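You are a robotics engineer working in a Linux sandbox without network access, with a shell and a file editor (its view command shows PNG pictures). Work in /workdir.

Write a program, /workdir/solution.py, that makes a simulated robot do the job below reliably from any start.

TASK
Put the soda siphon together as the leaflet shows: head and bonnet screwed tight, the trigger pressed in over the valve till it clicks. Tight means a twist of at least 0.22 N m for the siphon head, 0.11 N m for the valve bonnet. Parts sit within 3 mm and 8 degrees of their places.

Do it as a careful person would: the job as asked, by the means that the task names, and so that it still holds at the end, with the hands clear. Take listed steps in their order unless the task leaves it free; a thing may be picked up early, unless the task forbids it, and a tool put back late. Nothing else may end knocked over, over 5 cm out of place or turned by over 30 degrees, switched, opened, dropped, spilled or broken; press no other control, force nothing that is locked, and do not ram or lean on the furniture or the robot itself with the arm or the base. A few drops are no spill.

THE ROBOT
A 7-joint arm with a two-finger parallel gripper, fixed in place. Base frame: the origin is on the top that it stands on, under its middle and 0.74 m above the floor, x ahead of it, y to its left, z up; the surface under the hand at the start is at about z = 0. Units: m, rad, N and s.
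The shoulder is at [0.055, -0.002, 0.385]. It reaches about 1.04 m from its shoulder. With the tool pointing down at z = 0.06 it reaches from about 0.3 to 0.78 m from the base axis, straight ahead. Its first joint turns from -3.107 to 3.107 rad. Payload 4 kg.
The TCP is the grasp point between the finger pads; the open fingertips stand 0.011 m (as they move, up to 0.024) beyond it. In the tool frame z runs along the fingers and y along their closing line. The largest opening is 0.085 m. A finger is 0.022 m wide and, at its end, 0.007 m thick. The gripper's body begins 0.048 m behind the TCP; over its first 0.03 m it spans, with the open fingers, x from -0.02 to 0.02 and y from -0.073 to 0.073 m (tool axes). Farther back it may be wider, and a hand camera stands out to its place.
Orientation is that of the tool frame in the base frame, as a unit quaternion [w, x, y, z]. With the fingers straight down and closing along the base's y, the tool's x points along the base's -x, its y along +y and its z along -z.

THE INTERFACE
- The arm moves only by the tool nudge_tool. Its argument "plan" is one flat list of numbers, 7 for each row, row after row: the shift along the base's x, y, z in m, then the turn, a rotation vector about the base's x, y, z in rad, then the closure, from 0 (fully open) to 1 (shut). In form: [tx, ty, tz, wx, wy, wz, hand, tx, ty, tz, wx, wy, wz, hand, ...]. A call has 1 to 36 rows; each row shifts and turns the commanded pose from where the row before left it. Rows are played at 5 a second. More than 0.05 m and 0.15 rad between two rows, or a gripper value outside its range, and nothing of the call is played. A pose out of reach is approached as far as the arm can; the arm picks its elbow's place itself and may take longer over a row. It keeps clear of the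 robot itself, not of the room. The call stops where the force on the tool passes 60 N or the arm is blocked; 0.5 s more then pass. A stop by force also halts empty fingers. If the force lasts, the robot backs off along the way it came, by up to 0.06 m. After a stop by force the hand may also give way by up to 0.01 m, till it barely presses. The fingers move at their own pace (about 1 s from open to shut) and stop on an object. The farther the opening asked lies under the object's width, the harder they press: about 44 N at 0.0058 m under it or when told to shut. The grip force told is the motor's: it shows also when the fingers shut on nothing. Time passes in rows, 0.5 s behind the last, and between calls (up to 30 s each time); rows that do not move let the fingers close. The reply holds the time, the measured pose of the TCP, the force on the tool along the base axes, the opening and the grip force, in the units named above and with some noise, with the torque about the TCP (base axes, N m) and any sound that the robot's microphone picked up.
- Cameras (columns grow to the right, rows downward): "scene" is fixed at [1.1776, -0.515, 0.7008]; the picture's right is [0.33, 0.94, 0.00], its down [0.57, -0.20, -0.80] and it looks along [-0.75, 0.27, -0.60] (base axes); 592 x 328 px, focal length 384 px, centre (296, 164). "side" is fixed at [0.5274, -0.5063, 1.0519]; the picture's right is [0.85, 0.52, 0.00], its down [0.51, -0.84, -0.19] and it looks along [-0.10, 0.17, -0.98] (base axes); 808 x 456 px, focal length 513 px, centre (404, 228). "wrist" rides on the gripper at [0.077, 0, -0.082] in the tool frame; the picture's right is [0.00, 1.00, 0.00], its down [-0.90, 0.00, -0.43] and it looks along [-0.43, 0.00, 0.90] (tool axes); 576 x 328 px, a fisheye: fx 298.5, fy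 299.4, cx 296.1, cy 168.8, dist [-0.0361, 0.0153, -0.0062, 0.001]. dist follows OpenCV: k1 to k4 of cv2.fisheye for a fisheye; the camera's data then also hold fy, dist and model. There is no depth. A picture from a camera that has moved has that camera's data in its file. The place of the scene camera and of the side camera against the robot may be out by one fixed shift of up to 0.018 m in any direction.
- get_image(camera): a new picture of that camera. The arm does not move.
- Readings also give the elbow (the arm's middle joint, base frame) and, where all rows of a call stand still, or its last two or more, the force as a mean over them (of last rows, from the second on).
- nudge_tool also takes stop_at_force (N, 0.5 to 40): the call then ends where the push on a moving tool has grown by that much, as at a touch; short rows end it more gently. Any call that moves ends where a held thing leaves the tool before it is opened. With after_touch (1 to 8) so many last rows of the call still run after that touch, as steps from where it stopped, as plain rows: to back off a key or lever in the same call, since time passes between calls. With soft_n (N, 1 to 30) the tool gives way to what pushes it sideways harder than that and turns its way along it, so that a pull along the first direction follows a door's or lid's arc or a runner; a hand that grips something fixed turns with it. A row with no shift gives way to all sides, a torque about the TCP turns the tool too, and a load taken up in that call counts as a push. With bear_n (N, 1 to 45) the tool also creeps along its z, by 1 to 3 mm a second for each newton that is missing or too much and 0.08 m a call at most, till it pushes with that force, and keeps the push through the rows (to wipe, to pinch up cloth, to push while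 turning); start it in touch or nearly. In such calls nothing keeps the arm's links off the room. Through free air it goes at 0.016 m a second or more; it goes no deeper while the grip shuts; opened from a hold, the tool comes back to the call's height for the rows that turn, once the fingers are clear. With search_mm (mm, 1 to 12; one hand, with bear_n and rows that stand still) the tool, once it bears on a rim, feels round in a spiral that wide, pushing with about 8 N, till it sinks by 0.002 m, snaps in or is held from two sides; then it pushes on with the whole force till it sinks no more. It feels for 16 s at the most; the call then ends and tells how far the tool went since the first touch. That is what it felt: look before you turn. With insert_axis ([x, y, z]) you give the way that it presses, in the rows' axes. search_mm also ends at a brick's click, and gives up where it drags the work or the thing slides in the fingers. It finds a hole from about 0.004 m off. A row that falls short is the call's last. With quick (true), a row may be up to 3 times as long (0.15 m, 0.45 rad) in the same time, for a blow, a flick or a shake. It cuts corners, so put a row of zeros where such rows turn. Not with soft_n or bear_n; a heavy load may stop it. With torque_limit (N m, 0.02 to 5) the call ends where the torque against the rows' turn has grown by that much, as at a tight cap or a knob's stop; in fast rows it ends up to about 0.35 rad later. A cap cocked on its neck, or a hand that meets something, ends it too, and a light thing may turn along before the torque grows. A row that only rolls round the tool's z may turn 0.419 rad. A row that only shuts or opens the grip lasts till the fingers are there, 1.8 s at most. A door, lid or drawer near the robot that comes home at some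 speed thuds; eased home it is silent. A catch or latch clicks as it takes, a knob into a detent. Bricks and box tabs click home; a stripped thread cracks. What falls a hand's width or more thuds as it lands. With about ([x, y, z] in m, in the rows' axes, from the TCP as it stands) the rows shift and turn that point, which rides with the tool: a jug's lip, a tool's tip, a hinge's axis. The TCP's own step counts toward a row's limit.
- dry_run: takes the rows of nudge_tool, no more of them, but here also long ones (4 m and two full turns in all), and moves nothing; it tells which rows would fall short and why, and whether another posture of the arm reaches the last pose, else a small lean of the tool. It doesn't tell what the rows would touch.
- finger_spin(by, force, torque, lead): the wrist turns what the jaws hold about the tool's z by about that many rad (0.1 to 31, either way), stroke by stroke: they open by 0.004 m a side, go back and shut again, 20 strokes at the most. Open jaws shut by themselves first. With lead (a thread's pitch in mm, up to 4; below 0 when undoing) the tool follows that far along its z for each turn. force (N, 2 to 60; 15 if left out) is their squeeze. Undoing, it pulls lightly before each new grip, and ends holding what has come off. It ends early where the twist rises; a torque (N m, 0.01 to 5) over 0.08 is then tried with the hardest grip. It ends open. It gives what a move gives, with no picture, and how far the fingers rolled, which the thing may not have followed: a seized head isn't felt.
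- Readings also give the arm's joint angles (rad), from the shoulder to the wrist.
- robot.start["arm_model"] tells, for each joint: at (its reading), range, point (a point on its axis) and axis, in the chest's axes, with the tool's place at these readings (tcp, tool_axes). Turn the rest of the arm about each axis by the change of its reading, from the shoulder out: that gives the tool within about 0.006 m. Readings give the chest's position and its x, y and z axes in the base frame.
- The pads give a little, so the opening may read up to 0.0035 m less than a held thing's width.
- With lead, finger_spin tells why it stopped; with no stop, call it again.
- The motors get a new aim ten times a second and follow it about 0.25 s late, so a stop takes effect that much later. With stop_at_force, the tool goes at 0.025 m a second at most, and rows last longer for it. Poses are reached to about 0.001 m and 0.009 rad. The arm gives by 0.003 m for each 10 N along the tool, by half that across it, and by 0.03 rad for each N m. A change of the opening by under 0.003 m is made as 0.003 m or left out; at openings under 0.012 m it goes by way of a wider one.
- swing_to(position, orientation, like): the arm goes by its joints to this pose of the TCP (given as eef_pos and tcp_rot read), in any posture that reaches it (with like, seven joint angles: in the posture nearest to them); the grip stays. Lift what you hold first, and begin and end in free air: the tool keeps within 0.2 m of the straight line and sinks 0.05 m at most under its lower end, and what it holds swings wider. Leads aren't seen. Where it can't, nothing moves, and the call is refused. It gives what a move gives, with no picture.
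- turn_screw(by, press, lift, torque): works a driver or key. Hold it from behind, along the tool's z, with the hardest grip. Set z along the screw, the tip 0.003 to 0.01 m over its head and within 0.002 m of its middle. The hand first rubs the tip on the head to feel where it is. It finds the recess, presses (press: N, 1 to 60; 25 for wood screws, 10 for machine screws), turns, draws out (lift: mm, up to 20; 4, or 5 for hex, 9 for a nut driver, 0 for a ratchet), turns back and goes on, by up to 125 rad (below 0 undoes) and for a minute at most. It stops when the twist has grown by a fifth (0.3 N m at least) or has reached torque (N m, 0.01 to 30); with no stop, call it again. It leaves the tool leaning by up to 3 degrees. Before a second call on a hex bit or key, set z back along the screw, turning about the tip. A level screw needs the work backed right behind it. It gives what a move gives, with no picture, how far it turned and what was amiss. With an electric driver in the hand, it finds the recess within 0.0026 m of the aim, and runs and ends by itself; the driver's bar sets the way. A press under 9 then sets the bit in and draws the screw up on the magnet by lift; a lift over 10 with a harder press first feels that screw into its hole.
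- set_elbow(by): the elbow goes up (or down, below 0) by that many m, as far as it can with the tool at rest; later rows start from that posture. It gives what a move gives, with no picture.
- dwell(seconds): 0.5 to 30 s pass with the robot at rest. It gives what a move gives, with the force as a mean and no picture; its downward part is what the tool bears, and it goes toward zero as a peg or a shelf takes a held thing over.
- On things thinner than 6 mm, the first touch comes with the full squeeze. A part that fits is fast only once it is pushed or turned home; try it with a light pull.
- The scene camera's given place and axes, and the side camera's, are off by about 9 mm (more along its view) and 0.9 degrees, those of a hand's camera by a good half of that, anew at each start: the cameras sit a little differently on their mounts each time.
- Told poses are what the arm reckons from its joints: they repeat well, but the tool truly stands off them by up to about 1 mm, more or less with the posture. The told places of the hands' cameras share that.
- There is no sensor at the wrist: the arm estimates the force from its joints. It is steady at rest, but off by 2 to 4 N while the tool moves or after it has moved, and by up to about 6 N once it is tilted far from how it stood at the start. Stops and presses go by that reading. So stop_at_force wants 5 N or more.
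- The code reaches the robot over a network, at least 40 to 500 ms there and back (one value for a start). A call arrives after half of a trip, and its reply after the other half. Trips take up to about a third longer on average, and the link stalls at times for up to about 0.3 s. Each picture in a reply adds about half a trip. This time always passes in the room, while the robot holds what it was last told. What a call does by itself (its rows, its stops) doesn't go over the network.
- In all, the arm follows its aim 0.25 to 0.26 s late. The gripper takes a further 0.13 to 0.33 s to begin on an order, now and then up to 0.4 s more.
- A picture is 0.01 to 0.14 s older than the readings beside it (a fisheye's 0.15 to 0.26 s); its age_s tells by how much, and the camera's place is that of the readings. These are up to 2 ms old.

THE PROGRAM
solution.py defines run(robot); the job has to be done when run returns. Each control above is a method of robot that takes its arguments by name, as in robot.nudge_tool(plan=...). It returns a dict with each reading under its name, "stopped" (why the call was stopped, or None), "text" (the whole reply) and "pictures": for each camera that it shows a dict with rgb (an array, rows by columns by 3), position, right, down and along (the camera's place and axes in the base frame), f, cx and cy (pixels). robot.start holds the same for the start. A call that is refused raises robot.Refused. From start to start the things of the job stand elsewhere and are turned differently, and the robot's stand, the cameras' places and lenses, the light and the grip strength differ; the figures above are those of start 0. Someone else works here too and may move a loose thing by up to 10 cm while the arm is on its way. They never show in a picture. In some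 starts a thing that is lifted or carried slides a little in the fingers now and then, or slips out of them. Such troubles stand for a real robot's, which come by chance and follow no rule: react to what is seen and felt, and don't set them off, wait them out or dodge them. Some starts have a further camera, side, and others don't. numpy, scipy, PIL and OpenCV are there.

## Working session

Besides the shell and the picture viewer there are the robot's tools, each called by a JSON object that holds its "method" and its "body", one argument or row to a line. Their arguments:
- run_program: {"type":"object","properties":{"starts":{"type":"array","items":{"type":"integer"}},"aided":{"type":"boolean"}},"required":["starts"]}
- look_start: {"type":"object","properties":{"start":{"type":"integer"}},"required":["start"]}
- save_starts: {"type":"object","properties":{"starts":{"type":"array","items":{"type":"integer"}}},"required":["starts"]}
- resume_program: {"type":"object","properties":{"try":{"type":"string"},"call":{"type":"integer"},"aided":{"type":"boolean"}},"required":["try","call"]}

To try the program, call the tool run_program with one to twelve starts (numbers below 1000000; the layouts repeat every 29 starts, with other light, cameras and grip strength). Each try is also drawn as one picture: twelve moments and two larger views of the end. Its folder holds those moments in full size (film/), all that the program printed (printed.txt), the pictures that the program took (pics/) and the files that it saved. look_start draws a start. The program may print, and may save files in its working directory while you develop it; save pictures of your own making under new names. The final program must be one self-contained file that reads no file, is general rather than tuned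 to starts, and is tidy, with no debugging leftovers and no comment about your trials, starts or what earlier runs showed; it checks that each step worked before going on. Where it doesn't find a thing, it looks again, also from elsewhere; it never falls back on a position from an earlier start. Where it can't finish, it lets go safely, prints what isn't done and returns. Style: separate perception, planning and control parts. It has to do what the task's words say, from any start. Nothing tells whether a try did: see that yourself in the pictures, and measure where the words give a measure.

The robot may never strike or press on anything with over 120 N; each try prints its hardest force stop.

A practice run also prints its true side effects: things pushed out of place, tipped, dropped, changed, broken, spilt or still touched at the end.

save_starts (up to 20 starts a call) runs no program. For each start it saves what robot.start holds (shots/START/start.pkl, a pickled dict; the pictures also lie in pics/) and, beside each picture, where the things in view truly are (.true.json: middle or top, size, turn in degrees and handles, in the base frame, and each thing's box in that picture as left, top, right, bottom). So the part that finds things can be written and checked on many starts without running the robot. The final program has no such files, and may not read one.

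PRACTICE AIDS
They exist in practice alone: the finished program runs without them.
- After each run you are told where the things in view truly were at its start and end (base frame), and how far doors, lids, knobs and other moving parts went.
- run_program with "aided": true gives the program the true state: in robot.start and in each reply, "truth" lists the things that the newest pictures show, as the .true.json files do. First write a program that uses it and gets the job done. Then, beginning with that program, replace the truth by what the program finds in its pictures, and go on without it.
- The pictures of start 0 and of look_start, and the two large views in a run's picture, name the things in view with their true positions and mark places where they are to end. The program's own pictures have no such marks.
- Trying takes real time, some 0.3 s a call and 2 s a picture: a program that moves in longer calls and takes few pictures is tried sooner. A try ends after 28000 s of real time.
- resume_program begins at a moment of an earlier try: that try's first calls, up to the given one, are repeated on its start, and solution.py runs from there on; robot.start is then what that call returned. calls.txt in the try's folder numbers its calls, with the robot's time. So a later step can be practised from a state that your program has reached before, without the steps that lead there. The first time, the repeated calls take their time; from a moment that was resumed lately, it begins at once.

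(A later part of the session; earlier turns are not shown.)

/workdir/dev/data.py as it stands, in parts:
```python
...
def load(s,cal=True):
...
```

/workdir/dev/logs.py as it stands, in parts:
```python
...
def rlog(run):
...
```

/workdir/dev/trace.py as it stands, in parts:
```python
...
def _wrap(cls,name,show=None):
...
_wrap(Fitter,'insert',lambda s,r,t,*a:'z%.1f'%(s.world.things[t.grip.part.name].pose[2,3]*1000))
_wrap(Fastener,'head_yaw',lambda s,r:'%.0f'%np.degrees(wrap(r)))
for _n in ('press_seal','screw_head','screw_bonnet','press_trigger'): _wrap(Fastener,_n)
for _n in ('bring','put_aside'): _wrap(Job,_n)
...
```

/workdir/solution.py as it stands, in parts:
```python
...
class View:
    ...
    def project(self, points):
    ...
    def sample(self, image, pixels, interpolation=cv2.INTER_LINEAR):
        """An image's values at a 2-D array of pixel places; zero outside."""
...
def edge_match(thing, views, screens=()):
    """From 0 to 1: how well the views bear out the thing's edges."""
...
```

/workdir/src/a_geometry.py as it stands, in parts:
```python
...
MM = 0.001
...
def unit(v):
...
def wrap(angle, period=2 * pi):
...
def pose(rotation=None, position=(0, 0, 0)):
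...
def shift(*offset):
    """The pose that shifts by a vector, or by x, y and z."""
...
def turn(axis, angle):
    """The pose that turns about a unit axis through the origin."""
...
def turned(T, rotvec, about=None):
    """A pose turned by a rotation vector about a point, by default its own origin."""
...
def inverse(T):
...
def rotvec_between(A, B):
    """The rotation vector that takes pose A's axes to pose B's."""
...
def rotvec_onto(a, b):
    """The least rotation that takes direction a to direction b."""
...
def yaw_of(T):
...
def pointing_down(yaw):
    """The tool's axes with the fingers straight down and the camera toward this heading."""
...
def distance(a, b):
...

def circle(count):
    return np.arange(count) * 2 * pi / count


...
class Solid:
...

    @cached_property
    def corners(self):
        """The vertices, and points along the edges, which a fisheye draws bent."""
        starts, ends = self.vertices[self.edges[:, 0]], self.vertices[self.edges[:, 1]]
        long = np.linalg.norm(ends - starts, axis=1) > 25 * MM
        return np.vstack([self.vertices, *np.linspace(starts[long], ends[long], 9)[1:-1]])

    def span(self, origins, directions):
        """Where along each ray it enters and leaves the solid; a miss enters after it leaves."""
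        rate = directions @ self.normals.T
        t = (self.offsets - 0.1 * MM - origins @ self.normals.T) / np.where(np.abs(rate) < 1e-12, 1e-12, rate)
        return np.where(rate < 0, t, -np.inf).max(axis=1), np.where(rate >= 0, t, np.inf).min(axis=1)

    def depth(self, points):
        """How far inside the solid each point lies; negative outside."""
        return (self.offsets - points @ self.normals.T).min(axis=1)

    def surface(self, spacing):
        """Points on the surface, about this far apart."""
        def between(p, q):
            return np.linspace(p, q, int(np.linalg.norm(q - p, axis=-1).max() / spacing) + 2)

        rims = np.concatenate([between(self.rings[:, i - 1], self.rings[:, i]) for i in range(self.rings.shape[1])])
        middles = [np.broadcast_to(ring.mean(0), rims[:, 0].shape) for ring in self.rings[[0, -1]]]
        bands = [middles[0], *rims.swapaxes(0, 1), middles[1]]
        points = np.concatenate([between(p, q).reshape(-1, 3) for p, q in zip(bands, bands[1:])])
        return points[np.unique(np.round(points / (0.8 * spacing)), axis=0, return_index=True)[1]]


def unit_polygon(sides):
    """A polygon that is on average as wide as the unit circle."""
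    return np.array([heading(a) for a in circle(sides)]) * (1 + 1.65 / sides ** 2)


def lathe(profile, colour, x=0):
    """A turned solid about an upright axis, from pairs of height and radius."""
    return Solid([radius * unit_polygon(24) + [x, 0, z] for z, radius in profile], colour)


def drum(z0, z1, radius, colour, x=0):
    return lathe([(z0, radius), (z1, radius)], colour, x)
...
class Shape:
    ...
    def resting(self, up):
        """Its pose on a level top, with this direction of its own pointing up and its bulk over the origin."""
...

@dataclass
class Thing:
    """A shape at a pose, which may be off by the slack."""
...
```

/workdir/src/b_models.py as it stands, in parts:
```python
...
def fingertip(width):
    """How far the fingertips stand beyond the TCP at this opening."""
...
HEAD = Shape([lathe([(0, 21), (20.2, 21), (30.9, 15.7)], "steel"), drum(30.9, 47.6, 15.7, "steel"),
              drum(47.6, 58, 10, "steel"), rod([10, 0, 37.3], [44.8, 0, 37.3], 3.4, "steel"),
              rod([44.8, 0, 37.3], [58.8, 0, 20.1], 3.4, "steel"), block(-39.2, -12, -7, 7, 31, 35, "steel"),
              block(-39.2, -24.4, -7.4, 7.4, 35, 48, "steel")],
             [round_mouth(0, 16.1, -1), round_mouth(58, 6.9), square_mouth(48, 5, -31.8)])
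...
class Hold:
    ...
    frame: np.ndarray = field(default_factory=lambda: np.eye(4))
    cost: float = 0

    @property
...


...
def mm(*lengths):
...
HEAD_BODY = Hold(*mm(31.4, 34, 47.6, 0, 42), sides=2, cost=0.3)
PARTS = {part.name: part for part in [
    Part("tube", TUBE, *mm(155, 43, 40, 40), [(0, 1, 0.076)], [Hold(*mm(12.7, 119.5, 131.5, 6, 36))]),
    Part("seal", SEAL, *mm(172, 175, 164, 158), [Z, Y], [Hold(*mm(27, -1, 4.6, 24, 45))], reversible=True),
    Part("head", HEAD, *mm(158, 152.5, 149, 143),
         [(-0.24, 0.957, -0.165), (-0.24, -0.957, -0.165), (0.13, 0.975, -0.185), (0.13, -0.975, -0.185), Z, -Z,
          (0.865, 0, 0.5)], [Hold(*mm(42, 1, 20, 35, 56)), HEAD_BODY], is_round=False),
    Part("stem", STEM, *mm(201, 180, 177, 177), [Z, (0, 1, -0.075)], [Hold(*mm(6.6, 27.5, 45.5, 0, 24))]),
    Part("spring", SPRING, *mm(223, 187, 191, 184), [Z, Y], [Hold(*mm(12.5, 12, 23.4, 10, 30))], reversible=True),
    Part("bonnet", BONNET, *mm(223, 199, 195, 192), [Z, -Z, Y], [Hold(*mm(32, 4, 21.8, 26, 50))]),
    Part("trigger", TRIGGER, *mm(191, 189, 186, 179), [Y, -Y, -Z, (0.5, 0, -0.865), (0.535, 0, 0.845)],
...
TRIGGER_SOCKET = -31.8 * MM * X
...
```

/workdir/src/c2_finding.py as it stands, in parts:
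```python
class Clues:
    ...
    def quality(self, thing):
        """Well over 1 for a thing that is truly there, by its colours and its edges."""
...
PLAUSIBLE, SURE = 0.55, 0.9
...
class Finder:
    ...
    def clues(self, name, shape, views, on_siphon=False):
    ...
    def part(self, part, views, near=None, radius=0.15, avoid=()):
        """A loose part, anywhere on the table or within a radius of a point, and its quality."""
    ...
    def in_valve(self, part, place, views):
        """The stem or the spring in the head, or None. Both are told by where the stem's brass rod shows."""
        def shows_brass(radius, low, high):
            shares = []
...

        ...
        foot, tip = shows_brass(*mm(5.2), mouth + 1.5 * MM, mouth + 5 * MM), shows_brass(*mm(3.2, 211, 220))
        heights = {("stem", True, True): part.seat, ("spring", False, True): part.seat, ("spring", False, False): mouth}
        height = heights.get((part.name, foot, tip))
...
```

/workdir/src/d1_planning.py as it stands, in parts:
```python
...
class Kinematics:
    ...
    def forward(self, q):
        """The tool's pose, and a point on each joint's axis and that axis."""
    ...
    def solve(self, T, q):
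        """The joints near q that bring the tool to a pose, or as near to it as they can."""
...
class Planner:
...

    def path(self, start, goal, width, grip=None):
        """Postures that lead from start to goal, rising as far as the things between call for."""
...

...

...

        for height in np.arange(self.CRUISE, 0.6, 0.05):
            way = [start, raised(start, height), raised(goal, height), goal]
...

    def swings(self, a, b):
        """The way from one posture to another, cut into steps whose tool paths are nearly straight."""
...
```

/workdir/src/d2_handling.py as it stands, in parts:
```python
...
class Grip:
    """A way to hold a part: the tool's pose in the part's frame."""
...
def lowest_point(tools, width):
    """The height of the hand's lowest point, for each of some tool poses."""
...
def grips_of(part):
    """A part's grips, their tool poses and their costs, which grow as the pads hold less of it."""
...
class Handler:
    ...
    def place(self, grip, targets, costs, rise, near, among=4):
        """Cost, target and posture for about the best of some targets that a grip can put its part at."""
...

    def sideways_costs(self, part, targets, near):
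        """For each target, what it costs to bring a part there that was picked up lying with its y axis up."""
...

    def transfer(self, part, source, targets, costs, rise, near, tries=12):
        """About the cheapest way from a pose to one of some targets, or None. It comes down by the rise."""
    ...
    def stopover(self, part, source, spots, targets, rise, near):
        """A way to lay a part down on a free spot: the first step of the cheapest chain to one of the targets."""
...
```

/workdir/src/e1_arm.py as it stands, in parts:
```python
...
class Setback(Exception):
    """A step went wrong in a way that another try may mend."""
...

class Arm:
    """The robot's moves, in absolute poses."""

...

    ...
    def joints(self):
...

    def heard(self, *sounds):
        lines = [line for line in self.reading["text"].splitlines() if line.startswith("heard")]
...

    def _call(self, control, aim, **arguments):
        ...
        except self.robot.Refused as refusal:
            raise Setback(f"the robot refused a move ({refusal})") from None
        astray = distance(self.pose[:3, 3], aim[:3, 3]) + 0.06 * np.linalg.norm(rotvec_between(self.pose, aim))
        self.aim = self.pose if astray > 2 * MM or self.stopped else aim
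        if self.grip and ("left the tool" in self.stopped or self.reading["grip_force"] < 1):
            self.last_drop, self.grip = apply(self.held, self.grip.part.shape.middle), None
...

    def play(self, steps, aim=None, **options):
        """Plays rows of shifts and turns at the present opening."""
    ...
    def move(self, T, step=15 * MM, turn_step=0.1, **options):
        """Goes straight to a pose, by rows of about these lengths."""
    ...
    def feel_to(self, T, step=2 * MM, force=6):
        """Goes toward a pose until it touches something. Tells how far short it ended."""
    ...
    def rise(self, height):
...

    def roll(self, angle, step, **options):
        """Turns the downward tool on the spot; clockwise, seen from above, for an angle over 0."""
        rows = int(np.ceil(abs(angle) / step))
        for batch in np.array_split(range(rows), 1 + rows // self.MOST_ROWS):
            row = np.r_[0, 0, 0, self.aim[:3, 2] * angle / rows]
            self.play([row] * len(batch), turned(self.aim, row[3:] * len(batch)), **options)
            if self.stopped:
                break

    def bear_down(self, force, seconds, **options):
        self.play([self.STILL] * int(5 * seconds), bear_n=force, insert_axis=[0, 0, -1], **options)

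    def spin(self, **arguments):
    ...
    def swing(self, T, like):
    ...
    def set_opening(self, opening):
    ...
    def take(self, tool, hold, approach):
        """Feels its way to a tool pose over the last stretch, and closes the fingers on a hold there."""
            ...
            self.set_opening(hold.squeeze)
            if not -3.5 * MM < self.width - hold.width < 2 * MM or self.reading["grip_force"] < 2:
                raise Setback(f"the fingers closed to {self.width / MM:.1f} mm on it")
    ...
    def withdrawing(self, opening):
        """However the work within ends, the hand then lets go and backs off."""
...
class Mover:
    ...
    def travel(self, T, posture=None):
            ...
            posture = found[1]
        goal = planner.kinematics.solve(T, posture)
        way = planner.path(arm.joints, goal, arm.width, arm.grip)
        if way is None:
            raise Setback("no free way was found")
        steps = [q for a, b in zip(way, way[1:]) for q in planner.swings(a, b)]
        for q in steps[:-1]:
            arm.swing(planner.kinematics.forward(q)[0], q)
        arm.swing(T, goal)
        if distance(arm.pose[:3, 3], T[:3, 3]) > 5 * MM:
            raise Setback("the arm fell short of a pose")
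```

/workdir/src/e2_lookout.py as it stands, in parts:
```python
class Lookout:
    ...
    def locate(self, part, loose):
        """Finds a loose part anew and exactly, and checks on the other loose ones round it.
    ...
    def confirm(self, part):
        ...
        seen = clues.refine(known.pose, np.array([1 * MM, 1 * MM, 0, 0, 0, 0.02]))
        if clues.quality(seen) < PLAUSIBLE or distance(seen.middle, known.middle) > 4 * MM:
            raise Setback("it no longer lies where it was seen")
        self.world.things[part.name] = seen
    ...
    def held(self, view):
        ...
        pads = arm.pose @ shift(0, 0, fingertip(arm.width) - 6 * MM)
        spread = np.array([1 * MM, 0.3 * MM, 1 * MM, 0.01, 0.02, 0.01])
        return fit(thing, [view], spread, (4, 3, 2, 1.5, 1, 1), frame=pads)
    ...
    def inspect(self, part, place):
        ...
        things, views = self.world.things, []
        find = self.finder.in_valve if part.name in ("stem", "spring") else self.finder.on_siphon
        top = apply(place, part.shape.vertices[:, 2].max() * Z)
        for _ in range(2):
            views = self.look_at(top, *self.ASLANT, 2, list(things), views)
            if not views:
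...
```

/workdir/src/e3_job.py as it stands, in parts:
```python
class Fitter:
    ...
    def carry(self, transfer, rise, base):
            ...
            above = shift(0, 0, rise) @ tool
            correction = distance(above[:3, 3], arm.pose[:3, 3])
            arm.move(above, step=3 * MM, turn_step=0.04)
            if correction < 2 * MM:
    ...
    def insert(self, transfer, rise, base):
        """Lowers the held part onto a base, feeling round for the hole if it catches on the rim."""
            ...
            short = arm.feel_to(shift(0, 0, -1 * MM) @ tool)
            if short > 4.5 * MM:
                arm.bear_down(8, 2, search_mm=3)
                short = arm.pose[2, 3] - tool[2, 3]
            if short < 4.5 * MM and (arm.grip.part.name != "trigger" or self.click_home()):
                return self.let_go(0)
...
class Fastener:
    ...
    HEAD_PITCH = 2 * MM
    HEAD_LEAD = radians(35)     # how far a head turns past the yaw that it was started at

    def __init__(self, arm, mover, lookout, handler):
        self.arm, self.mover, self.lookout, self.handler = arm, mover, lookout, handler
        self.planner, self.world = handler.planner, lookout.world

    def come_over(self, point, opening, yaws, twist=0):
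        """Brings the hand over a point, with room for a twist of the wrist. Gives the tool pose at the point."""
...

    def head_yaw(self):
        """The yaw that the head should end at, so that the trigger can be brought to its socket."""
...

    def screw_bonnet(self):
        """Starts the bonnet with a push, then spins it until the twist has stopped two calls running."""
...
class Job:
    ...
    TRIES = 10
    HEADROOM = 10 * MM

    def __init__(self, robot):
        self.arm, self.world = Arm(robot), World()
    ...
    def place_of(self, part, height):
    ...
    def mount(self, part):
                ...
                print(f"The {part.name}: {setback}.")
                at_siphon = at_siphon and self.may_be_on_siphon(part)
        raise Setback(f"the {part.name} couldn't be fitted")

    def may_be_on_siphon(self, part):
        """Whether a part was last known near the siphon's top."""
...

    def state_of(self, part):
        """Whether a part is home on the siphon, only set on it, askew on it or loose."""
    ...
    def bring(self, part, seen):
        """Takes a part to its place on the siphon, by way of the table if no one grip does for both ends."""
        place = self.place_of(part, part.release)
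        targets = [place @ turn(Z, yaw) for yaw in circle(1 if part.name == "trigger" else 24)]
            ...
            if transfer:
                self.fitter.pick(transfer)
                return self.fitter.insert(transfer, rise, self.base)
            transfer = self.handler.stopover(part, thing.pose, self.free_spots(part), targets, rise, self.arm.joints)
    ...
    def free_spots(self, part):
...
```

View /workdir/tmp/m1.png

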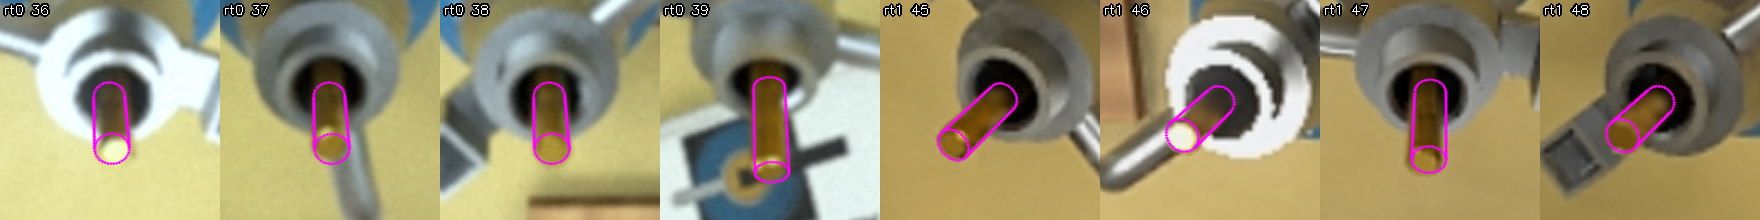

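```bash
cd /workdir && cat > dev/ed.py <<'E'
def sub(path, old, new, count=1):
    path='/workdir/src/'+path if '/' not in path else path
    s=open(path).read()
    assert old in s, (path, old[:60])
    open(path,'w').write(s.replace(old,new,count))
def cut(path, start, end, new):
    path='/workdir/src/'+path if '/' not in path else path
    s=open(path).read(); i=s.index(start); j=s.index(end,i) if end else len(s)
    open(path,'w').write(s[:i]+new+s[j:])
E
PYTHONPATH=dev python - <<'E'
from ed import *
cut('c2_finding.py','        def shows_brass','        heights = {("stem"','''        def blueness(radius, low, high):
            """The least, in any view, along the near side of a stretch of the axis. Shiny brass may look grey in some."""
            least = np.inf
            for view in views:
                toward = unit((view.eye - place[:3, 3]) * [1, 1, 0])
                line = place[:3, 3] * [1, 1, 0] + radius * toward + np.linspace(low * Z, high * Z, 6)
                lines = line + np.multiply.outer(mm(-1, 0, 1), np.cross(Z, toward))[:, None]
                least = min(least, view.sample(view.hues, view.project(lines))[..., 1].mean(axis=1).min())
            return least

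        mouth = PARTS["stem"].entry
        foot, tip = blueness(*mm(5.2, 202.5, 206)) < 0, blueness(*mm(3.2, 211, 220)) < -0.2
''')
p='e2_lookout.py'
sub(p,'''        find = self.finder.in_valve if part.name in ("stem", "spring") else self.finder.on_siphon
''','''        find, count = (self.finder.in_valve, 3) if part.name in ("stem", "spring") else (self.finder.on_siphon, 2)
''')
sub(p,'*self.ASLANT, 2, list','*self.ASLANT, count, list')
sub(p,'''        if clues.quality(seen) < PLAUSIBLE or distance(seen.middle, known.middle) > 4 * MM:
''','''        is_there = clues.quality(seen) > PLAUSIBLE or edge_match(seen, clues.views, clues.screens) > 0.5
        if not is_there or distance(seen.middle, known.middle) > 4 * MM:
''')
sub(p,'1 * MM, 0.01, 0.02, 0.01])','1 * MM, 0.015, 0.04, 0.015])')
sub('b_models.py','mm(42, 1, 20, 35, 56)','mm(42, 1, 20, 33, 56)')
sub('b_models.py','mm(32, 4, 21.8, 26, 50)','mm(32, 4, 21.8, 24, 50)')
p='e1_arm.py'
sub(p,'class Arm:','''class Refusal(Setback):
    """The robot wouldn't make a move."""


class Arm:''')
sub(p,'raise Setback(f"the robot refused','raise Refusal(f"the robot refused')
sub(p,'''        if self.grip and ("left the tool" in self.stopped or self.reading["grip_force"] < 1):''',
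'''        if self.grip and ("left the tool" in self.stopped or not self.grips(self.grip.hold, 5 * MM)):''')
sub(p,'''    def heard(self''','''    def grips(self, hold, tolerance):
        """Whether the fingers press on something about as wide as a hold."""
        return -tolerance < self.width - hold.width < 0.6 * tolerance and self.reading["grip_force"] > 1

    def heard(self''')
sub(p,'''            if not -3.5 * MM < self.width - hold.width < 2 * MM or self.reading["grip_force"] < 2:''','''            if not self.grips(hold, 3.5 * MM):''')
cut(p,'    def roll(self','    def bear_down','''    def roll(self, angle, step, **options):
        """Turns the downward tool on the spot, clockwise for an angle over 0. Tells how far it turned."""
        rows, wrist, yaw = int(np.ceil(abs(angle) / step)), self.joints[6], yaw_of(self.pose)
        for batch in np.array_split(range(rows), 1 + rows // self.MOST_ROWS):
            row = np.r_[0, 0, 0, self.aim[:3, 2] * angle / rows]
            self.play([row] * len(batch), turned(self.aim, row[3:] * len(batch)), **options)
            if self.stopped:
                break
        roughly = wrist - self.joints[6]
        return roughly + wrap(yaw - yaw_of(self.pose) - roughly)

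''')
cut(p,'        goal = planner.kinematics.solve',None,'''        goal = planner.kinematics.solve(T, posture)
        for detour in (False, True, True):
            way = planner.path(arm.joints, goal, arm.width, arm.grip, detour)
            if way is None:
                break
            with suppress(Refusal):
                for q in [q for a, b in zip(way, way[1:]) for q in planner.swings(a, b)][:-1]:
                    arm.swing(planner.kinematics.forward(q)[0], q)
                arm.swing(T, goal)
                if distance(arm.pose[:3, 3], T[:3, 3]) > 5 * MM:
                    raise Setback("the arm fell short of a pose")
                return
        raise Setback("no free way was found")
''')
p='d1_planning.py'
sub(p,'def path(self, start, goal, width, grip=None):','def path(self, start, goal, width, grip, detour):')
sub(p,'for height in np.arange(self.CRUISE, 0.6, 0.05):','for height in [] if detour else np.arange(self.CRUISE, 0.6, 0.05):')
p='e3_job.py'
sub(p,'''            correction = distance(above[:3, 3], arm.pose[:3, 3])
''','''            correction = separation(above, arm.pose)
''')
sub('e1_arm.py','''        astray = distance(self.pose[:3, 3], aim[:3, 3]) + 0.06 * np.linalg.norm(rotvec_between(self.pose, aim))
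        self.aim = self.pose if astray > 2 * MM or self.stopped else aim''','''        self.aim = self.pose if separation(self.pose, aim) > 2 * MM or self.stopped else aim''')
sub('a_geometry.py','def circle(count):','''def separation(A, B):
    """How far apart two poses are; a turn counts by how far it moves a point 6 cm off."""
    return distance(A[:3, 3], B[:3, 3]) + 0.06 * np.linalg.norm(rotvec_between(A, B))


def circle(count):''')
sub(p,'''            if short > 4.5 * MM:
                arm.bear_down(8''','''            if short > 4.5 * MM:
                short = arm.feel_to(shift(0, 0, -1 * MM) @ tool, force=7)
            if short > 4.5 * MM:
                arm.bear_down(8''')
sub(p,'radians(35)  ','radians(30)  ')
sub(p,'''        self.planner, self.world = handler.planner, lookout.world
''','''        self.planner, self.world = handler.planner, lookout.world
        self.head_started = False
''')
cut(p,'    def head_yaw(self):','    def screw_bonnet','''    @cached_property
    def head_start(self):
        """The yaw to start the head at, so that it ends where the trigger can be brought to its socket."""
        things, trigger, yaws = self.world.things, PARTS["trigger"], circle(24)
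        side_up = np.sign(things["trigger"].pose[2, 1]) if "trigger" in things else 0
        axis, head = shift(*things["bottle"].pose[:2, 3], 0), things.get("head")
        costs = []
        for yaw in yaws:
            things["head"] = Thing(HEAD, axis @ shift(0, 0, PARTS["head"].seat) @ turn(Z, yaw), 0)
            socket = axis @ shift(0, 0, trigger.release) @ turn(Z, yaw) @ shift(TRIGGER_SOCKET)
            costs.append(self.handler.sideways_cost(trigger, socket, self.arm.joints))
        things["head"] = head
        total = 0
        for side, cost in ((1, np.array(costs)), (-1, np.roll(costs, 12))):
            total = total + (1 if side == side_up else 0.3) * (cost + 0.5 * (np.roll(cost, 1) + np.roll(cost, -1)))
        return yaws[total.argmin()] + self.HEAD_LEAD

    def head_grip(self):
        """Where the TCP is while the fingers have the head by its body."""
        return self.world.things["head"].pose[:3, 3] + (HEAD_BODY.low + fingertip(HEAD_BODY.width)) * Z

    def aim_head(self, angle):
        """Lifts the gripped head off its thread, turns it and sets it on again."""
        arm, head, seated = self.arm, self.world.things["head"], self.arm.aim
        arm.grip = Grip(PARTS["head"], HEAD_BODY, inverse(head.pose) @ arm.pose)
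        if arm.feel_to(shift(0, 0, 10 * MM) @ seated, force=12) < 3 * MM:
            head.pose = head.pose @ turn(Z, -arm.roll(angle, 0.13, torque_limit=0.6))
        arm.feel_to(pose(turned(arm.aim, rotvec_onto(arm.aim[:3, 2], -Z))[:3, :3], seated[:3, 3] - 1 * MM * Z))
        arm.grip = None

    def turn_head(self, angle, step, **options):
        """Turns the gripped head clockwise, stroke by stroke. Tells whether the twist stopped it."""
        arm, head = self.arm, self.world.things["head"]
        while angle > 0.05:
            room = self.WRIST_LIMIT + arm.joints[6]
            if room < min(angle, 1.0):
                tool = shift(self.head_grip()) @ pointing_down(yaw_of(arm.pose) + pi)
                arm.set_opening(HEAD_BODY.opening)
                arm.rise(26 * MM)
                arm.roll(-pi, 0.35)
                arm.take(tool, HEAD_BODY, 22 * MM)
                continue
            done = arm.roll(min(room, angle), step, **options)
            height = max(head.pose[2, 3] - self.HEAD_PITCH * done / (2 * pi), PARTS["head"].seat)
            head.pose = shift(*head.pose[:2, 3], height) @ turn(Z, yaw_of(head.pose) - done)
            if "torque" in arm.stopped:
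                return True
            if arm.stopped or done < 0.02:
                raise Setback(f"it doesn't turn ({arm.stopped})")
            angle -= done
        return False

    def screw_head(self):
        """Turns the head down until the twist rises, then slowly on until it is well tight."""
        arm, yaw = self.arm, yaw_of(self.world.things["head"].pose)
        amiss = 0 if self.head_started else wrap(yaw - self.head_start)
        arm.take(self.come_over(self.head_grip(), HEAD_BODY.opening, yaw + circle(2), amiss), HEAD_BODY, 22 * MM)
        with arm.withdrawing(HEAD_BODY.opening):
            if abs(amiss) > radians(9):
                self.aim_head(amiss)
            self.head_started = True
            for _ in range(4):
                if not self.turn_head(10 * pi, 0.13, bear_n=6, torque_limit=0.45):
                    break
                if self.turn_head(0.8, 0.03, torque_limit=0.6):
                    return
            raise Setback("it doesn't come tight")

''')
sub(p,'''        things["head"] = head
        total''','''        things["head"] = head
        total''')
cut(p,'    def may_be_on_siphon','    def state_of','''    def may_be_on_siphon(self, part, setback):
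        """Whether a part was last known near the siphon's top, or is lost altogether."""
        thing = self.world.things.get(part.name)
        if thing is None and not isinstance(setback, Dropped):
            return True
        last = thing.middle if thing else self.arm.last_drop
        return last[2] > 0.1 and distance(last[:2], self.place_of(part, 0)[:2, 3]) < 0.08

''')
sub(p,'at_siphon = at_siphon and self.may_be_on_siphon(part)','at_siphon = self.may_be_on_siphon(part, setback)')
cut(p,'        place = self.place_of(part, part.release)','            self.fitter.pick(transfer)\n            self.fitter.lay_down','''        place, rise = self.place_of(part, part.release), part.entry - part.release + self.HEADROOM
        targets = np.array([place @ turn(Z, yaw) for yaw in circle(1 if part.name == "trigger" else 24)])
        for _ in range(4):
            thing = self.world.things[part.name] if seen else self.lookout.locate(part, self.loose)
            costs = 0
            if part.name == "head":
                targets = shift(place[:3, 3]) @ np.array([turn(Z, self.fastener.head_start + a) for a in circle(24)])
                costs = 0.4 * (circle(24) > 0)
            direct = self.handler.transfer(part, thing.pose, targets, costs, rise, self.arm.joints)
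            transfer = None
            if not direct or direct.cost > self.AWKWARD:
                transfer = self.handler.stopover(part, thing.pose, self.free_spots(part), targets, rise, self.arm.joints)
            if direct and (not transfer or direct.cost < transfer.cost + 0.5):
                self.fitter.pick(direct)
                return self.fitter.insert(direct, rise, self.base)
            if not transfer:
                break
''')
sub(p,'''    HEADROOM = 10 * MM
''','''    HEADROOM = 10 * MM
    AWKWARD = 4.5               # the cost of a transfer over which a way by the table may be the safer one
''')
p='d2_handling.py'
sub(p,'''    cost: float
    style: tuple            #''','''    cost: float = 0
    style: tuple = ()       #''')
cut(p,'    def sideways_costs','    def transfer','''    def sideways_cost(self, part, target, near):
        """What it costs to bring a part to a target, if it is picked up lying with its y axis up."""
        return min((self.place(grip, target[None], grip.cost, 20 * MM, near) or [8])[0] for grip in sideways_grips(part))

''')
sub(p,'''@dataclass
class Transfer:''','''@cache
def sideways_grips(part):
    """For each lean of the hand, the best grip on a part that lies with its y axis up."""
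    grips = {}
    for grip in sorted(grips_of(part)[0], key=lambda grip: grip.cost):
        pick, key = part.shape.resting(Y) @ grip.tool, (grip.style[0], grip.style[3])
        if key not in grips and pick[2, 2] < -0.9 and lowest_point(pick, grip.hold.width) > 0.5 * MM and grip.is_free:
            grips[key] = grip
    return list(grips.values())


@dataclass
class Transfer:''')
t='/workdir/dev/trace.py'
sub(t,"_wrap(Fastener,'head_yaw',lambda s,r:'%.0f'%np.degrees(wrap(r)))","_wrap(Fastener,'aim_head',lambda s,r,a:'by %.0f'%np.degrees(a)); _wrap(Fastener,'screw_head',lambda s,r:'wanted %.0f'%np.degrees(wrap(s.head_start-s.HEAD_LEAD)))")
sub(t,"('press_seal','screw_head',","('press_seal',")
E
./build.sh dev/trace.py && python -c "import ast;ast.parse(open('solution.py').read())"
cat > tmp/sum.py <<'E'
import sys,glob,re,pickle,numpy as np
for run in sorted(sum((glob.glob(f'/workdir/runs/{a}*') for a in sys.argv[1:]),[])):
    T=open(run+'/trace.txt').read().split('\n'); C,S=pickle.load(open(run+'/calls.pkl','rb'))
    g=lambda pat:[m for l in T for m in [re.search(pat,l)] if m]
    F=max(C,key=lambda c:np.linalg.norm(c['r']['contact_force'])); Q=max(C,key=lambda c:np.linalg.norm(c['r']['wrist_torque']))
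    print(run.split('/')[-1],'F%.0f@%d T%.1f@%d'%(np.linalg.norm(F['r']['contact_force']),F['call'],np.linalg.norm(Q['r']['wrist_torque']),Q['call']),
      'q',' '.join(m[1][:2]+m[2] for m in g(r'on_siphon (\w+) q(\S+)')),'| yaw',[m[1] for m in g(r'wanted (\S+)')],[m[1] for m in g(r'refit_head.* yaw (\S+)')][-1:],
      '| stop',len(g('stopover up')),'srch',len(g('search=')),'| st',' '.join(m[1][:2]+':'+m[2][:3] for m in g(r'state_of (\w+) (\w+)') if m[2]!='home' and (m[1],m[2]) not in(('head','set'),('bonnet','set'))))
    for l in T:
        m=re.search(r'(held|confirm|on_siphon).*err\[(.*?)\] tilt (\d+)/(\d+)',l)
        if 'SETBACK' in l or 'heard' in l and 'snap' not in l or m and '(old)' not in l and (np.linalg.norm(np.array(m[2].split(),float))>3.2 or abs(int(m[3])-int(m[4]))>4): print('     ',l[:150])
E
```

```text
(no output)
```

{"method": "run_program", "body": {
  "starts": [1,2,3,4,5,6],
  "aided": true
}}

```text
start 1: the program ran to its end; ended at 3974 s after 1576 calls; force stops 0; side effects: sif lever on the floor; picture: runs/029_start1/film.png
truly, at the start (base frame, m): dip tube middle [0.258, -0.238, 0.078], turned 16.0 degrees; neck seal middle [0.316, -0.221, 0.027], turned 16.0 degrees; valve stem middle [0.271, -0.153, 0.005], turned -164.0 degrees; valve spring middle [0.375, -0.075, 0.012], turned 98.0 degrees; siphon head middle [0.601, -0.043, 0.016], turned 71.0 degrees; valve bonnet middle [0.738, -0.267, 0.011], turned 24.0 degrees; siphon trigger middle [0.792, -0.132, 0.013], turned 151.0 degrees; leaflet middle [0.602, 0.144, 0.133], turned 3.0 degrees; siphon bottle middle [0.5, -0.14, 0.078], turned 0.0 degrees
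truly, at the end (base frame, m): dip tube middle [0.5, -0.14, 0.106], turned 40.0 degrees; neck seal middle [0.5, -0.14, 0.16], turned 43.0 degrees; valve stem middle [0.499, -0.14, 0.2], turned 142.0 degrees; valve spring middle [0.5, -0.141, 0.196], turned -108.0 degrees; siphon head middle [0.489, -0.14, 0.172], turned 179.0 degrees; valve bonnet middle [0.5, -0.14, 0.203], turned -129.0 degrees; siphon trigger middle [0.42, -0.165, -0.733], turned 11.0 degrees; siphon bottle middle [0.5, -0.14, 0.078], turned 1.0 degrees; parts board middle [0.777, -0.073, 0.017], turned -10.0 degrees; leaflet middle [0.602, 0.144, 0.133], turned 3.0 degrees
The stem: no free way was found.
The trigger: the trigger wasn't found.
The trigger: the trigger wasn't found.
The trigger: the trigger wasn't found.
The trigger: the trigger wasn't found.
The trigger: the trigger wasn't found.
The trigger: the trigger wasn't found.
The trigger: the trigger wasn't found.
The trigger: the trigger wasn't found.
The trigger: the trigger wasn't found.
The trigger: the trigger wasn't found.
Not finished: the trigger couldn't be fitted. Still to be fitted: trigger.

start 2: the program ran to its end; ended at 2563 s after 967 calls; force stops 0; side effects: sif bottle tipped; sif head was dropped, not set down; picture: runs/029_start2/film.png
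truly, at the start (base frame, m): dip tube middle [0.151, -0.211, 0.078], turned -68.0 degrees; neck seal middle [0.173, -0.267, 0.027], turned -68.0 degrees; valve stem middle [0.015, -0.388, 0.023], turned 2.0 degrees; valve spring middle [0.196, -0.646, 0.012], turned 109.0 degrees; siphon head middle [0.117, -0.51, 0.016], turned -132.0 degrees; valve bonnet middle [0.417, -0.77, 0.011], turned 99.0 degrees; siphon trigger middle [0.261, -0.611, 0.007], turned 79.0 degrees; leaflet middle [0.527, -0.341, 0.133], turned -45.0 degrees; siphon bottle middle [0.29, -0.488, 0.078], turned -45.0 degrees; parts board middle [0.173, -0.267, 0.036], turned -68.0 degrees
truly, at the end (base frame, m): dip tube middle [0.463, -0.481, 0.01], turned -95.0 degrees; neck seal middle [0.409, -0.479, 0.013], turned 92.0 degrees; valve stem middle [0.015, -0.388, 0.023], turned 2.0 degrees; valve spring middle [0.196, -0.646, 0.012], turned 109.0 degrees; siphon head middle [0.31, -0.311, 0.029], turned 16.0 degrees; valve bonnet middle [0.417, -0.77, 0.011], turned 99.0 degrees; siphon trigger middle [0.31, -0.683, 0.007], turned 77.0 degrees; parts board middle [0.495, -0.635, 0.017], turned -46.0 degrees; leaflet middle [0.528, -0.341, 0.133], turned -45.0 degrees; siphon bottle middle [0.366, -0.543, 0.043], turned -36.0 degrees
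The seal: it slipped out of the fingers.
The seal: the fingers closed to 22.8 mm on it.
The head: the head wasn't found.
The head: the head wasn't found.
The head: the head wasn't found.
The head: the head wasn't found.
The head: the head wasn't found.
The head: the head wasn't found.
The head: the head wasn't found.
Not finished: the head couldn't be fitted. Still to be fitted: head, stem, spring, bonnet, trigger.

start 3: the program ran to its end; ended at 847 s after 317 calls; force stops 0; side effects: none; picture: runs/029_start3/film.png
truly, at the start (base frame, m): dip tube middle [0.83, -0.09, 0.078], turned 153.0 degrees; neck seal middle [0.776, -0.063, 0.027], turned 153.0 degrees; valve stem middle [0.527, -0.097, 0.023], turned -138.0 degrees; valve spring middle [0.386, -0.14, 0.012], turned 20.0 degrees; siphon head middle [0.515, 0.093, 0.016], turned -48.0 degrees; valve bonnet middle [0.373, 0.145, 0.011], turned 173.0 degrees; siphon trigger middle [0.287, -0.142, 0.007], turned -1.0 degrees; siphon bottle middle [0.55, -0.01, 0.078], turned 180.0 degrees
truly, at the end (base frame, m): dip tube middle [0.55, -0.009, 0.106], turned 11.0 degrees; neck seal middle [0.551, -0.009, 0.16], turned 40.0 degrees; valve stem middle [0.549, -0.01, 0.2], turned -129.0 degrees; valve spring middle [0.549, -0.01, 0.196], turned 49.0 degrees; siphon head middle [0.561, -0.008, 0.172], turned 8.0 degrees; valve bonnet middle [0.55, -0.01, 0.203], turned 162.0 degrees; siphon trigger middle [0.515, -0.014, 0.206], turned 6.0 degrees; siphon bottle middle [0.55, -0.01, 0.078], turned 180.0 degrees; parts board middle [0.31, -0.05, 0.017], turned 180.0 degrees; leaflet middle [0.668, -0.294, 0.133], turned 177.0 degrees
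The siphon is put together.

start 4: the program ran to its end; ended at 3253 s after 1325 calls; force stops 0; side effects: sif lever on the floor; picture: runs/029_start4/film.png
truly, at the start (base frame, m): dip tube middle [0.174, -0.206, 0.078], turned 1.0 degrees; neck seal middle [0.234, -0.205, 0.027], turned 1.0 degrees; valve stem middle [0.543, -0.422, 0.023], turned 0.0 degrees; valve spring middle [0.463, -0.319, 0.012], turned -139.0 degrees; siphon head middle [0.626, -0.348, 0.016], turned 65.0 degrees; valve bonnet middle [0.379, -0.308, 0.011], turned -153.0 degrees; siphon trigger middle [0.769, -0.432, 0.007], turned 140.0 degrees; siphon bottle middle [0.5, -0.24, 0.078], turned 0.0 degrees; parts board middle [0.234, -0.205, 0.036], turned 1.0 degrees
truly, at the end (base frame, m): dip tube middle [0.5, -0.24, 0.106], turned 61.0 degrees; neck seal middle [0.5, -0.24, 0.16], turned 47.0 degrees; valve stem middle [0.5, -0.24, 0.2], turned 173.0 degrees; valve spring middle [0.5, -0.24, 0.196], turned -140.0 degrees; siphon head middle [0.489, -0.237, 0.172], turned 165.0 degrees; valve bonnet middle [0.5, -0.24, 0.203], turned 11.0 degrees; siphon trigger middle [0.955, -1.107, -0.733], turned 45.0 degrees; leaflet middle [0.557, 0.043, 0.133], turned 7.0 degrees; parts board middle [0.74, -0.2, 0.017], turned 0.0 degrees; siphon bottle middle [0.5, -0.24, 0.078], turned 0.0 degrees
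The trigger: the trigger wasn't found.
The trigger: the trigger wasn't found.
The trigger: the trigger wasn't found.
The trigger: the trigger wasn't found.
The trigger: the trigger wasn't found.
The trigger: the trigger wasn't found.
The trigger: the trigger wasn't found.
The trigger: the trigger wasn't found.
The trigger: the trigger wasn't found.
Not finished: the trigger couldn't be fitted. Still to be fitted: trigger.

start 5: the program ran to its end; ended at 982 s after 419 calls; force stops 0; side effects: none; picture: runs/029_start5/film.png
truly, at the start (base frame, m): dip tube middle [0.209, -0.197, 0.078], turned 31.0 degrees; neck seal middle [0.261, -0.166, 0.027], turned 31.0 degrees; valve stem middle [0.517, -0.026, 0.023], turned 111.0 degrees; valve spring middle [0.751, -0.194, 0.012], turned 136.0 degrees; siphon head middle [0.845, -0.174, 0.016], turned -84.0 degrees; valve bonnet middle [0.44, -0.346, 0.011], turned -55.0 degrees; siphon trigger middle [0.682, -0.278, 0.019], turned -140.0 degrees; siphon bottle middle [0.45, -0.14, 0.078], turned 0.0 degrees; leaflet middle [0.389, 0.131, 0.133], turned 1.0 degrees; parts board middle [0.626, -0.229, 0.017], turned -19.0 degrees; parts board middle [0.261, -0.166, 0.036], turned 31.0 degrees
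truly, at the end (base frame, m): dip tube middle [0.45, -0.14, 0.106], turned 14.0 degrees; neck seal middle [0.45, -0.14, 0.16], turned 29.0 degrees; valve stem middle [0.45, -0.14, 0.2], turned -124.0 degrees; valve spring middle [0.45, -0.14, 0.196], turned 33.0 degrees; siphon head middle [0.438, -0.138, 0.172], turned 171.0 degrees; valve bonnet middle [0.449, -0.14, 0.203], turned -172.0 degrees; siphon trigger middle [0.484, -0.146, 0.206], turned 169.0 degrees; siphon bottle middle [0.449, -0.14, 0.078], turned 0.0 degrees; parts board middle [0.626, -0.229, 0.017], turned -19.0 degrees; leaflet middle [0.389, 0.131, 0.133], turned 1.0 degrees
The stem: it slipped out of the fingers.
The siphon is put together.

start 6: the program ran to its end; ended at 850 s after 314 calls; force stops 0; side effects: none; picture: runs/029_start6/film.png
truly, at the start (base frame, m): dip tube middle [0.831, 0.051, 0.078], turned -179.0 degrees; neck seal middle [0.771, 0.05, 0.027], turned -179.0 degrees; valve stem middle [0.732, -0.039, 0.023], turned 76.0 degrees; valve spring middle [0.609, 0.021, 0.012], turned 81.0 degrees; siphon head middle [0.319, 0.188, 0.016], turned 157.0 degrees; valve bonnet middle [0.444, -0.094, 0.011], turned -138.0 degrees; siphon trigger middle [0.46, 0.131, 0.007], turned -165.0 degrees
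truly, at the end (base frame, m): dip tube middle [0.5, 0.04, 0.106], turned 16.0 degrees; neck seal middle [0.5, 0.041, 0.16], turned 42.0 degrees; valve stem middle [0.5, 0.04, 0.2], turned 74.0 degrees; valve spring middle [0.5, 0.04, 0.196], turned 117.0 degrees; siphon head middle [0.511, 0.041, 0.172], turned 7.0 degrees; valve bonnet middle [0.5, 0.04, 0.203], turned -127.0 degrees; siphon trigger middle [0.465, 0.036, 0.206], turned 5.0 degrees; siphon bottle middle [0.5, 0.04, 0.078], turned 179.0 degrees; leaflet middle [0.55, -0.251, 0.133], turned -176.0 degrees; parts board middle [0.26, 0.0, 0.017], turned 180.0 degrees
The siphon is put together.
```

```bash
cd /workdir && export OMP_NUM_THREADS=1 && python tmp/sum.py 029 | grep -v "wasn't found"; for s in 1 4; do echo == $s; grep -A14 "state_of bonnet home" runs/029_start$s/trace.txt | cut -c1-175; done; echo == 2; grep -B3 -A16 "state_of seal home" runs/029_start2/trace.txt | cut -c1-175
```

```text
029_start1 F9@155 T1.1@106 q tu0.92 se1.23 se1.05 he1.08 he0.71 bo1.31 bo0.96 tr-0.39 tr-0.58 tr-0.62 tr-0.69 tr-0.61 tr-0.68 tr-0.62 tr-0.69 tr-0.61 tr-0.70 tr-0.60 tr-0.68 tr-0.65 tr-0.73 tr-0.64 tr-0.75 tr-0.62 tr-0.69 | yaw ['165'] ['-179/179'] | stop 2 srch 1 | st se:set tr:loo tr:loo tr:loo tr:loo tr:loo tr:loo tr:loo tr:loo tr:loo
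      [201 489s] SETBACK in insert no free way was found
      [373 990s] held trigger moved [ 0.7 -0.3 -0.4] rot [0.1 0.6 0.2] e0.71 err[-0.5 -2.9  1.9] tilt 91/88 yaw 135/136
      [376 997s]     let_go nudge  [ 331.2 -424.7   27.8] F [-1.2, 1.2, 1.7] tz 0.22 w12.0 ['heard: thud']
029_start2 F12@670 T0.6@670 q tu0.94 se1.07 se1.02 he-0.92 he-0.82 he-0.82 he-0.75 he-0.77 he-0.68 he-0.84 he-0.81 he-0.84 he-0.81 he-0.84 he-0.81 he-0.85 he-0.82 he-0.84 he-0.81 he-0.84 he-0.81 | yaw [] [] | stop 0 srch 1 | st se:set he:loo he:loo he:loo he:loo he:loo he:loo he:loo he:loo he:loo
      [73 182s]     insert swing  [ 241.4 -400.8  211.9] F [-0.3, -0.4, 0.5] tz -0.05 w23.2 ['heard: thud', 'stopped: the held thing left the tool']
      [73 182s] SETBACK in insert it slipped out of the fingers
      [95 224s] SETBACK in pick the fingers closed to 22.8 mm on it
      [162 370s] held head moved [-2.1 -0.3  1.3] rot [ 0.  -3.  -0.4] e0.39 err[-1.6 -0.8  3.7] tilt 3/5 yaw 120/117
      [169 380s]     inspect:head swing  [ 235.5 -519.3  320.4] F [0.2, -0.7, -1.3] tz 0.09 w51.2 ['heard: thud']
      [223 524s]     insert swing  [ 426.4 -516.4  320.3] F [0.6, -0.3, -0.5] tz -0.14 w42.0 ['heard: thud']
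      [235 542s]     inspect:head swing  [ 282.  -477.6  242.3] F [-2.2, -1.0, 0.1] tz -0.12 w51.2 ['heard: thud']
      [281 662s]     inspect:head swing  [ 289.5 -487.4  277.5] F [-0.6, -0.8, -0.3] tz -0.01 w51.6 ['heard: thud']
029_start3 F27@310 T0.7@113 q tu0.92 se1.27 se1.08 he1.15 he0.91 bo1.64 bo1.61 tr1.30 | yaw ['0'] ['6/9'] | stop 0 srch 0 | st se:set
029_start4 F40@316 T0.9@319 q tu0.92 se1.18 se0.96 he0.86 he0.72 bo1.53 bo1.54 tr-0.65 tr-0.75 tr-0.64 tr-0.74 tr-0.66 tr-0.75 tr-0.65 tr-0.75 tr-0.76 tr-0.75 tr-0.57 tr-0.65 tr-0.62 tr-0.73 tr-0.80 tr-0.84 tr-0.69 tr-0.63 | yaw ['150'] ['165/166'] | stop 0 srch 0 | st se:set tr:loo tr:loo tr:loo tr:loo tr:loo tr:loo tr:loo tr:loo tr:loo
      [320 815s]     inspect:trigger swing  [ 465.8 -302.9  370. ] F [0.8, -1.8, 0.7] tz 0.15 w12.4 ['heard: thud, thud']
029_start5 F11@384 T1.3@249 q tu0.83 se1.09 se1.03 he0.58 he0.61 bo1.54 bo0.91 tr1.20 | yaw ['165'] ['168/170'] | stop 0 srch 1 | st se:set st:loo
      [206 473s]     insert swing  [491.3 -77.4 320. ] F [-0.7, 0.2, 0.5] tz 0.02 w0.0 ['heard: thud', 'stopped: the held thing left the tool']
      [206 473s] SETBACK in insert it slipped out of the fingers
029_start6 F26@307 T0.7@307 q tu0.88 se1.25 se1.00 he0.96 he1.00 bo1.53 bo1.52 tr1.33 | yaw ['0'] ['5/7'] | stop 0 srch 0 | st se:set
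== 1
[326 883s] state_of bonnet home
[334 899s] note trigger q0.02 n2 -
[334 899s] note trigger q0.28 n1 -
[339 908s] note trigger q0.91 n2 err[-685.4  121.7   17.5] tilt 161/69 yaw 85/151
[347 933s] note trigger q-0.06 n2 -
[347 933s] note trigger q-0.18 n1 -
[353 952s] note trigger q1.10 n2 err[-11.4  -1.   28.1] tilt 162/69 yaw -24/151
[358 965s] note trigger q1.31 n2 err[ 0.5 -1.1  0.3] tilt 70/69 yaw 151/151
[358 965s] transfer trigger NONE
[358 965s] transfer trigger a90 back6 up0 tilt20 g0.2 c4.5
[358 965s] stopover up [0. 1. 0.]
[362 974s] confirm q1.18 err[ 0.6 -1.3  0.3] tilt 70/69 yaw 151/151
[366 982s] pick w8.1 f35
[371 989s] held trigger moved [ 1.  -0.3 -1.4] rot [0.7 1.6 1.1] e0.70 err[-0.4 -2.   1. ] tilt 92/90 yaw 134/135
[373 990s] held trigger moved [ 0.7 -0.3 -0.4] rot [0.1 0.6 0.2] e0.71 err[-0.5 -2.9  1.9] tilt 91/88 yaw 135/136
== 4
[289 749s] state_of bonnet home
[296 765s] note trigger q1.58 n2 err[ 1.1 -0.7 -0.5] tilt 90/90 yaw 140/140
[296 765s] transfer trigger a72 back4 up5 tilt18 g1.3 c3.9
[301 773s] confirm q1.66 err[ 1.  -0.9 -0.5] tilt 90/90 yaw 141/140
[305 780s] pick w8.9 f37
[309 791s] held trigger moved [-0.4  0.1  1.5] rot [-0.3 -2.6 -0.1] e0.77 err[ 2.5  1.4 -0.2] tilt 0/0 yaw 167/165
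[309 791s] drift head [0.1 0.1 0.2]
[311 792s] held trigger moved [-0.2 -0.1  0.3] rot [-0.1 -0.6 -0.1] e0.76 err[2.4 1.8 0.3] tilt 0/0 yaw 165/162
[311 792s] drift head [0.1 0.1 0.2]
[313 796s]     insert nudge stop_a=6 [ 491.  -257.9  239. ] F [0.5, -0.9, 1.5] tz 0.25 w8.9 ['stopped in row 8: force']
[314 800s]     click_home nudge bear_n=10 [ 491.2 -258.2  238.7] F [-1.1, -1.3, 10.5] tz 0.22 w8.9 []
[315 804s]     click_home nudge bear_n=25 [ 491.2 -258.3  238.4] F [-4.1, -0.7, 25.0] tz 0.28 w8.9 []
[316 807s]     click_home nudge bear_n=40 [ 491.1 -258.5  238.1] F [-7.4, 0.1, 39.2] tz 0.21 w8.9 []
[318 812s] insert z189.5
[319 813s]     inspect:trigger swing  [ 465.6 -302.9  279.9] F [0.6, -3.1, 5.0] tz 0.24 w12.4 ['stopped: the held thing left the tool']
== 2
[130 304s] state_of seal set on
[133 308s] drift bottle [-0.3  0.4 -0.1]
[140 322s] on_siphon seal q1.02 off [-0.2 -0.5  1.6] err[0.1 0.  0.9] tilt 1/0
[140 322s] state_of seal home
[148 337s] note head q1.12 n2 err[0.3 0.2 0.6] tilt 99/100 yaw -131/-132
[148 337s] transfer head a72 back0 up0 tilt31 g0.0 c2.1
[153 347s] confirm q1.03 err[-0.2  1.1  0.6] tilt 99/100 yaw -131/-132
[157 354s] pick w42.0 f28
[162 370s] held head moved [-2.1 -0.3  1.3] rot [ 0.  -3.  -0.4] e0.39 err[-1.6 -0.8  3.7] tilt 3/5 yaw 120/117
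[162 370s] drift bottle [1.2 0.9 0. ]
[164 372s] held head moved [-0.7 -0.2  1. ] rot [-0.4 -1.   0.2] e0.46 err[-1.3  0.1  2.2] tilt 1/2 yaw 120/117
[164 372s] drift bottle [1.3 0.8 0. ]
[166 376s]     insert nudge stop_a=6 [ 276.4 -495.5  171. ] F [-1.0, -1.6, 1.1] tz 0.12 w42.0 ['stopped in row 11: force']
[168 379s] insert z151.2
[169 380s]     inspect:head swing  [ 235.5 -519.3  320.4] F [0.2, -0.7, -1.3] tz 0.09 w51.2 ['heard: thud']
[175 393s] on_siphon head q-0.92 NONE
[180 416s] on_siphon head q-0.82 NONE cpu 9
[180 416s] state_of head loose cpu 13
[185 437s] note head q0.53 n2 -
[190 451s] note head q1.12 n2 err[-0.5  0.4 -0.4] tilt 99/106 yaw 117/117
```

```bash
cd /workdir && export OMP_NUM_THREADS=1 && ls -ld --time-style=+%H:%M runs/02[89]*/trace.txt | awk '{print $6,$7}'; python tmp/c.py 029_start2 166 170 | cut -c1-140; python tmp/c.py 029_start4 316 320 | cut -c1-140; python - <<'E'
import sys; sys.path[:0]=['dev','tmp']
from logs import *
L=rlog('029_start1'); e=min(L,key=lambda e:abs(e['call']-358)); print(np.round(L[13]['outline'][:,0]*100).astype(int).tolist()); print(np.round(e['outline'][:,0]*100).astype(int).tolist())
E
python tmp/v.py 029_start2 raw:c164 head:c164; mv tmp/m1.png tmp/m2.png;  python tmp/v.py 029_start4 raw:c311 trigger:c311 head:c311; python -c "
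import cv2,numpy as np
a=cv2.imread('tmp/m2.png');b=cv2.imread('tmp/m1.png');W=max(a.shape[1],b.shape[1])
cv2.imwrite('tmp/m1.png',np.vstack([np.pad(x,((0,0),(0,W-x.shape[1]),(0,0))) for x in(a,b)]))"
```

```text
22:57 runs/028_start0/trace.txt
23:11 runs/028_start1/trace.txt
22:46 runs/028_start2/trace.txt
01:12 runs/029_start1/trace.txt
00:56 runs/029_start2/trace.txt
00:34 runs/029_start3/trace.txt
01:03 runs/029_start4/trace.txt
00:36 runs/029_start5/trace.txt
00:34 runs/029_start6/trace.txt
166 nudge 11 [6] [ 276.4 -495.5  171. ] yaw 29 tilt 77 q7 2.43 w42.0 g28 [-1.0, -1.6, 1.1] 0.12 stopped in row 11: the force o
167 nudge 1 [] [ 277.6 -495.   170.6] yaw 28 tilt 76 q7 2.43 w51.2 g0 [0.1, -0.5, 0.2] 0.25 
168 nudge 6 [] [ 235.7 -518.7  180.5] yaw 26 tilt 76 q7 2.34 w51.2 g0 [-0.3, 1.5, -9.2] 0.09 
169 swing 0 [] [ 235.5 -519.3  320.4] yaw 26 tilt 76 q7 2.19 w51.2 g0 [0.2, -0.7, -1.3] 0.09 
170 swing 0 [] [ 264.4 -487.6  284.8] yaw 13 tilt 45 q7 1.79 w51.2 g0 [-0.4, -1.9, -1.0] 0.05 
316 nudge 15 [40] [ 491.1 -258.5  238.1] yaw -36 tilt 93 q7 0.96 w8.9 g37 [-7.4, 0.1, 39.2] 0.21 
317 nudge 1 [] [ 491.2 -258.8  238.9] yaw -36 tilt 93 q7 0.96 w12.7 g0 [0.2, -0.9, 3.9] 0.24 
318 nudge 6 [] [ 465.7 -297.9  234.3] yaw -36 tilt 92 q7 0.92 w13.5 g14 [3.8, -0.2, 35.5] 0.07 
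319 swing 0 [] [ 465.6 -302.9  279.9] yaw -37 tilt 92 q7 0.87 w12.4 g0 [0.6, -3.1, 5.0] 0.24 the held thing left the tool; 
320 swing 0 [] [ 465.8 -302.9  370. ] yaw -37 tilt 92 q7 0.75 w12.4 g0 [0.8, -1.8, 0.7] 0.15 
[[114, -2], [114, 12], [113, 14], [102, 30], [97, 30], [32, 22], [26, 21], [23, 20], [18, 18], [15, 16], [-14, -11], [-14, -24], [-14, -30], [-14, -38], [68, -38], [114, -38], [114, -4]]
[[114, -2], [114, 12], [113, 14], [102, 30], [97, 30], [34, 28], [18, 20], [-14, -11], [-14, -18], [-15, -36], [-15, -38], [-2, -50], [10, -54], [12, -54], [114, -38], [114, -4]]
```

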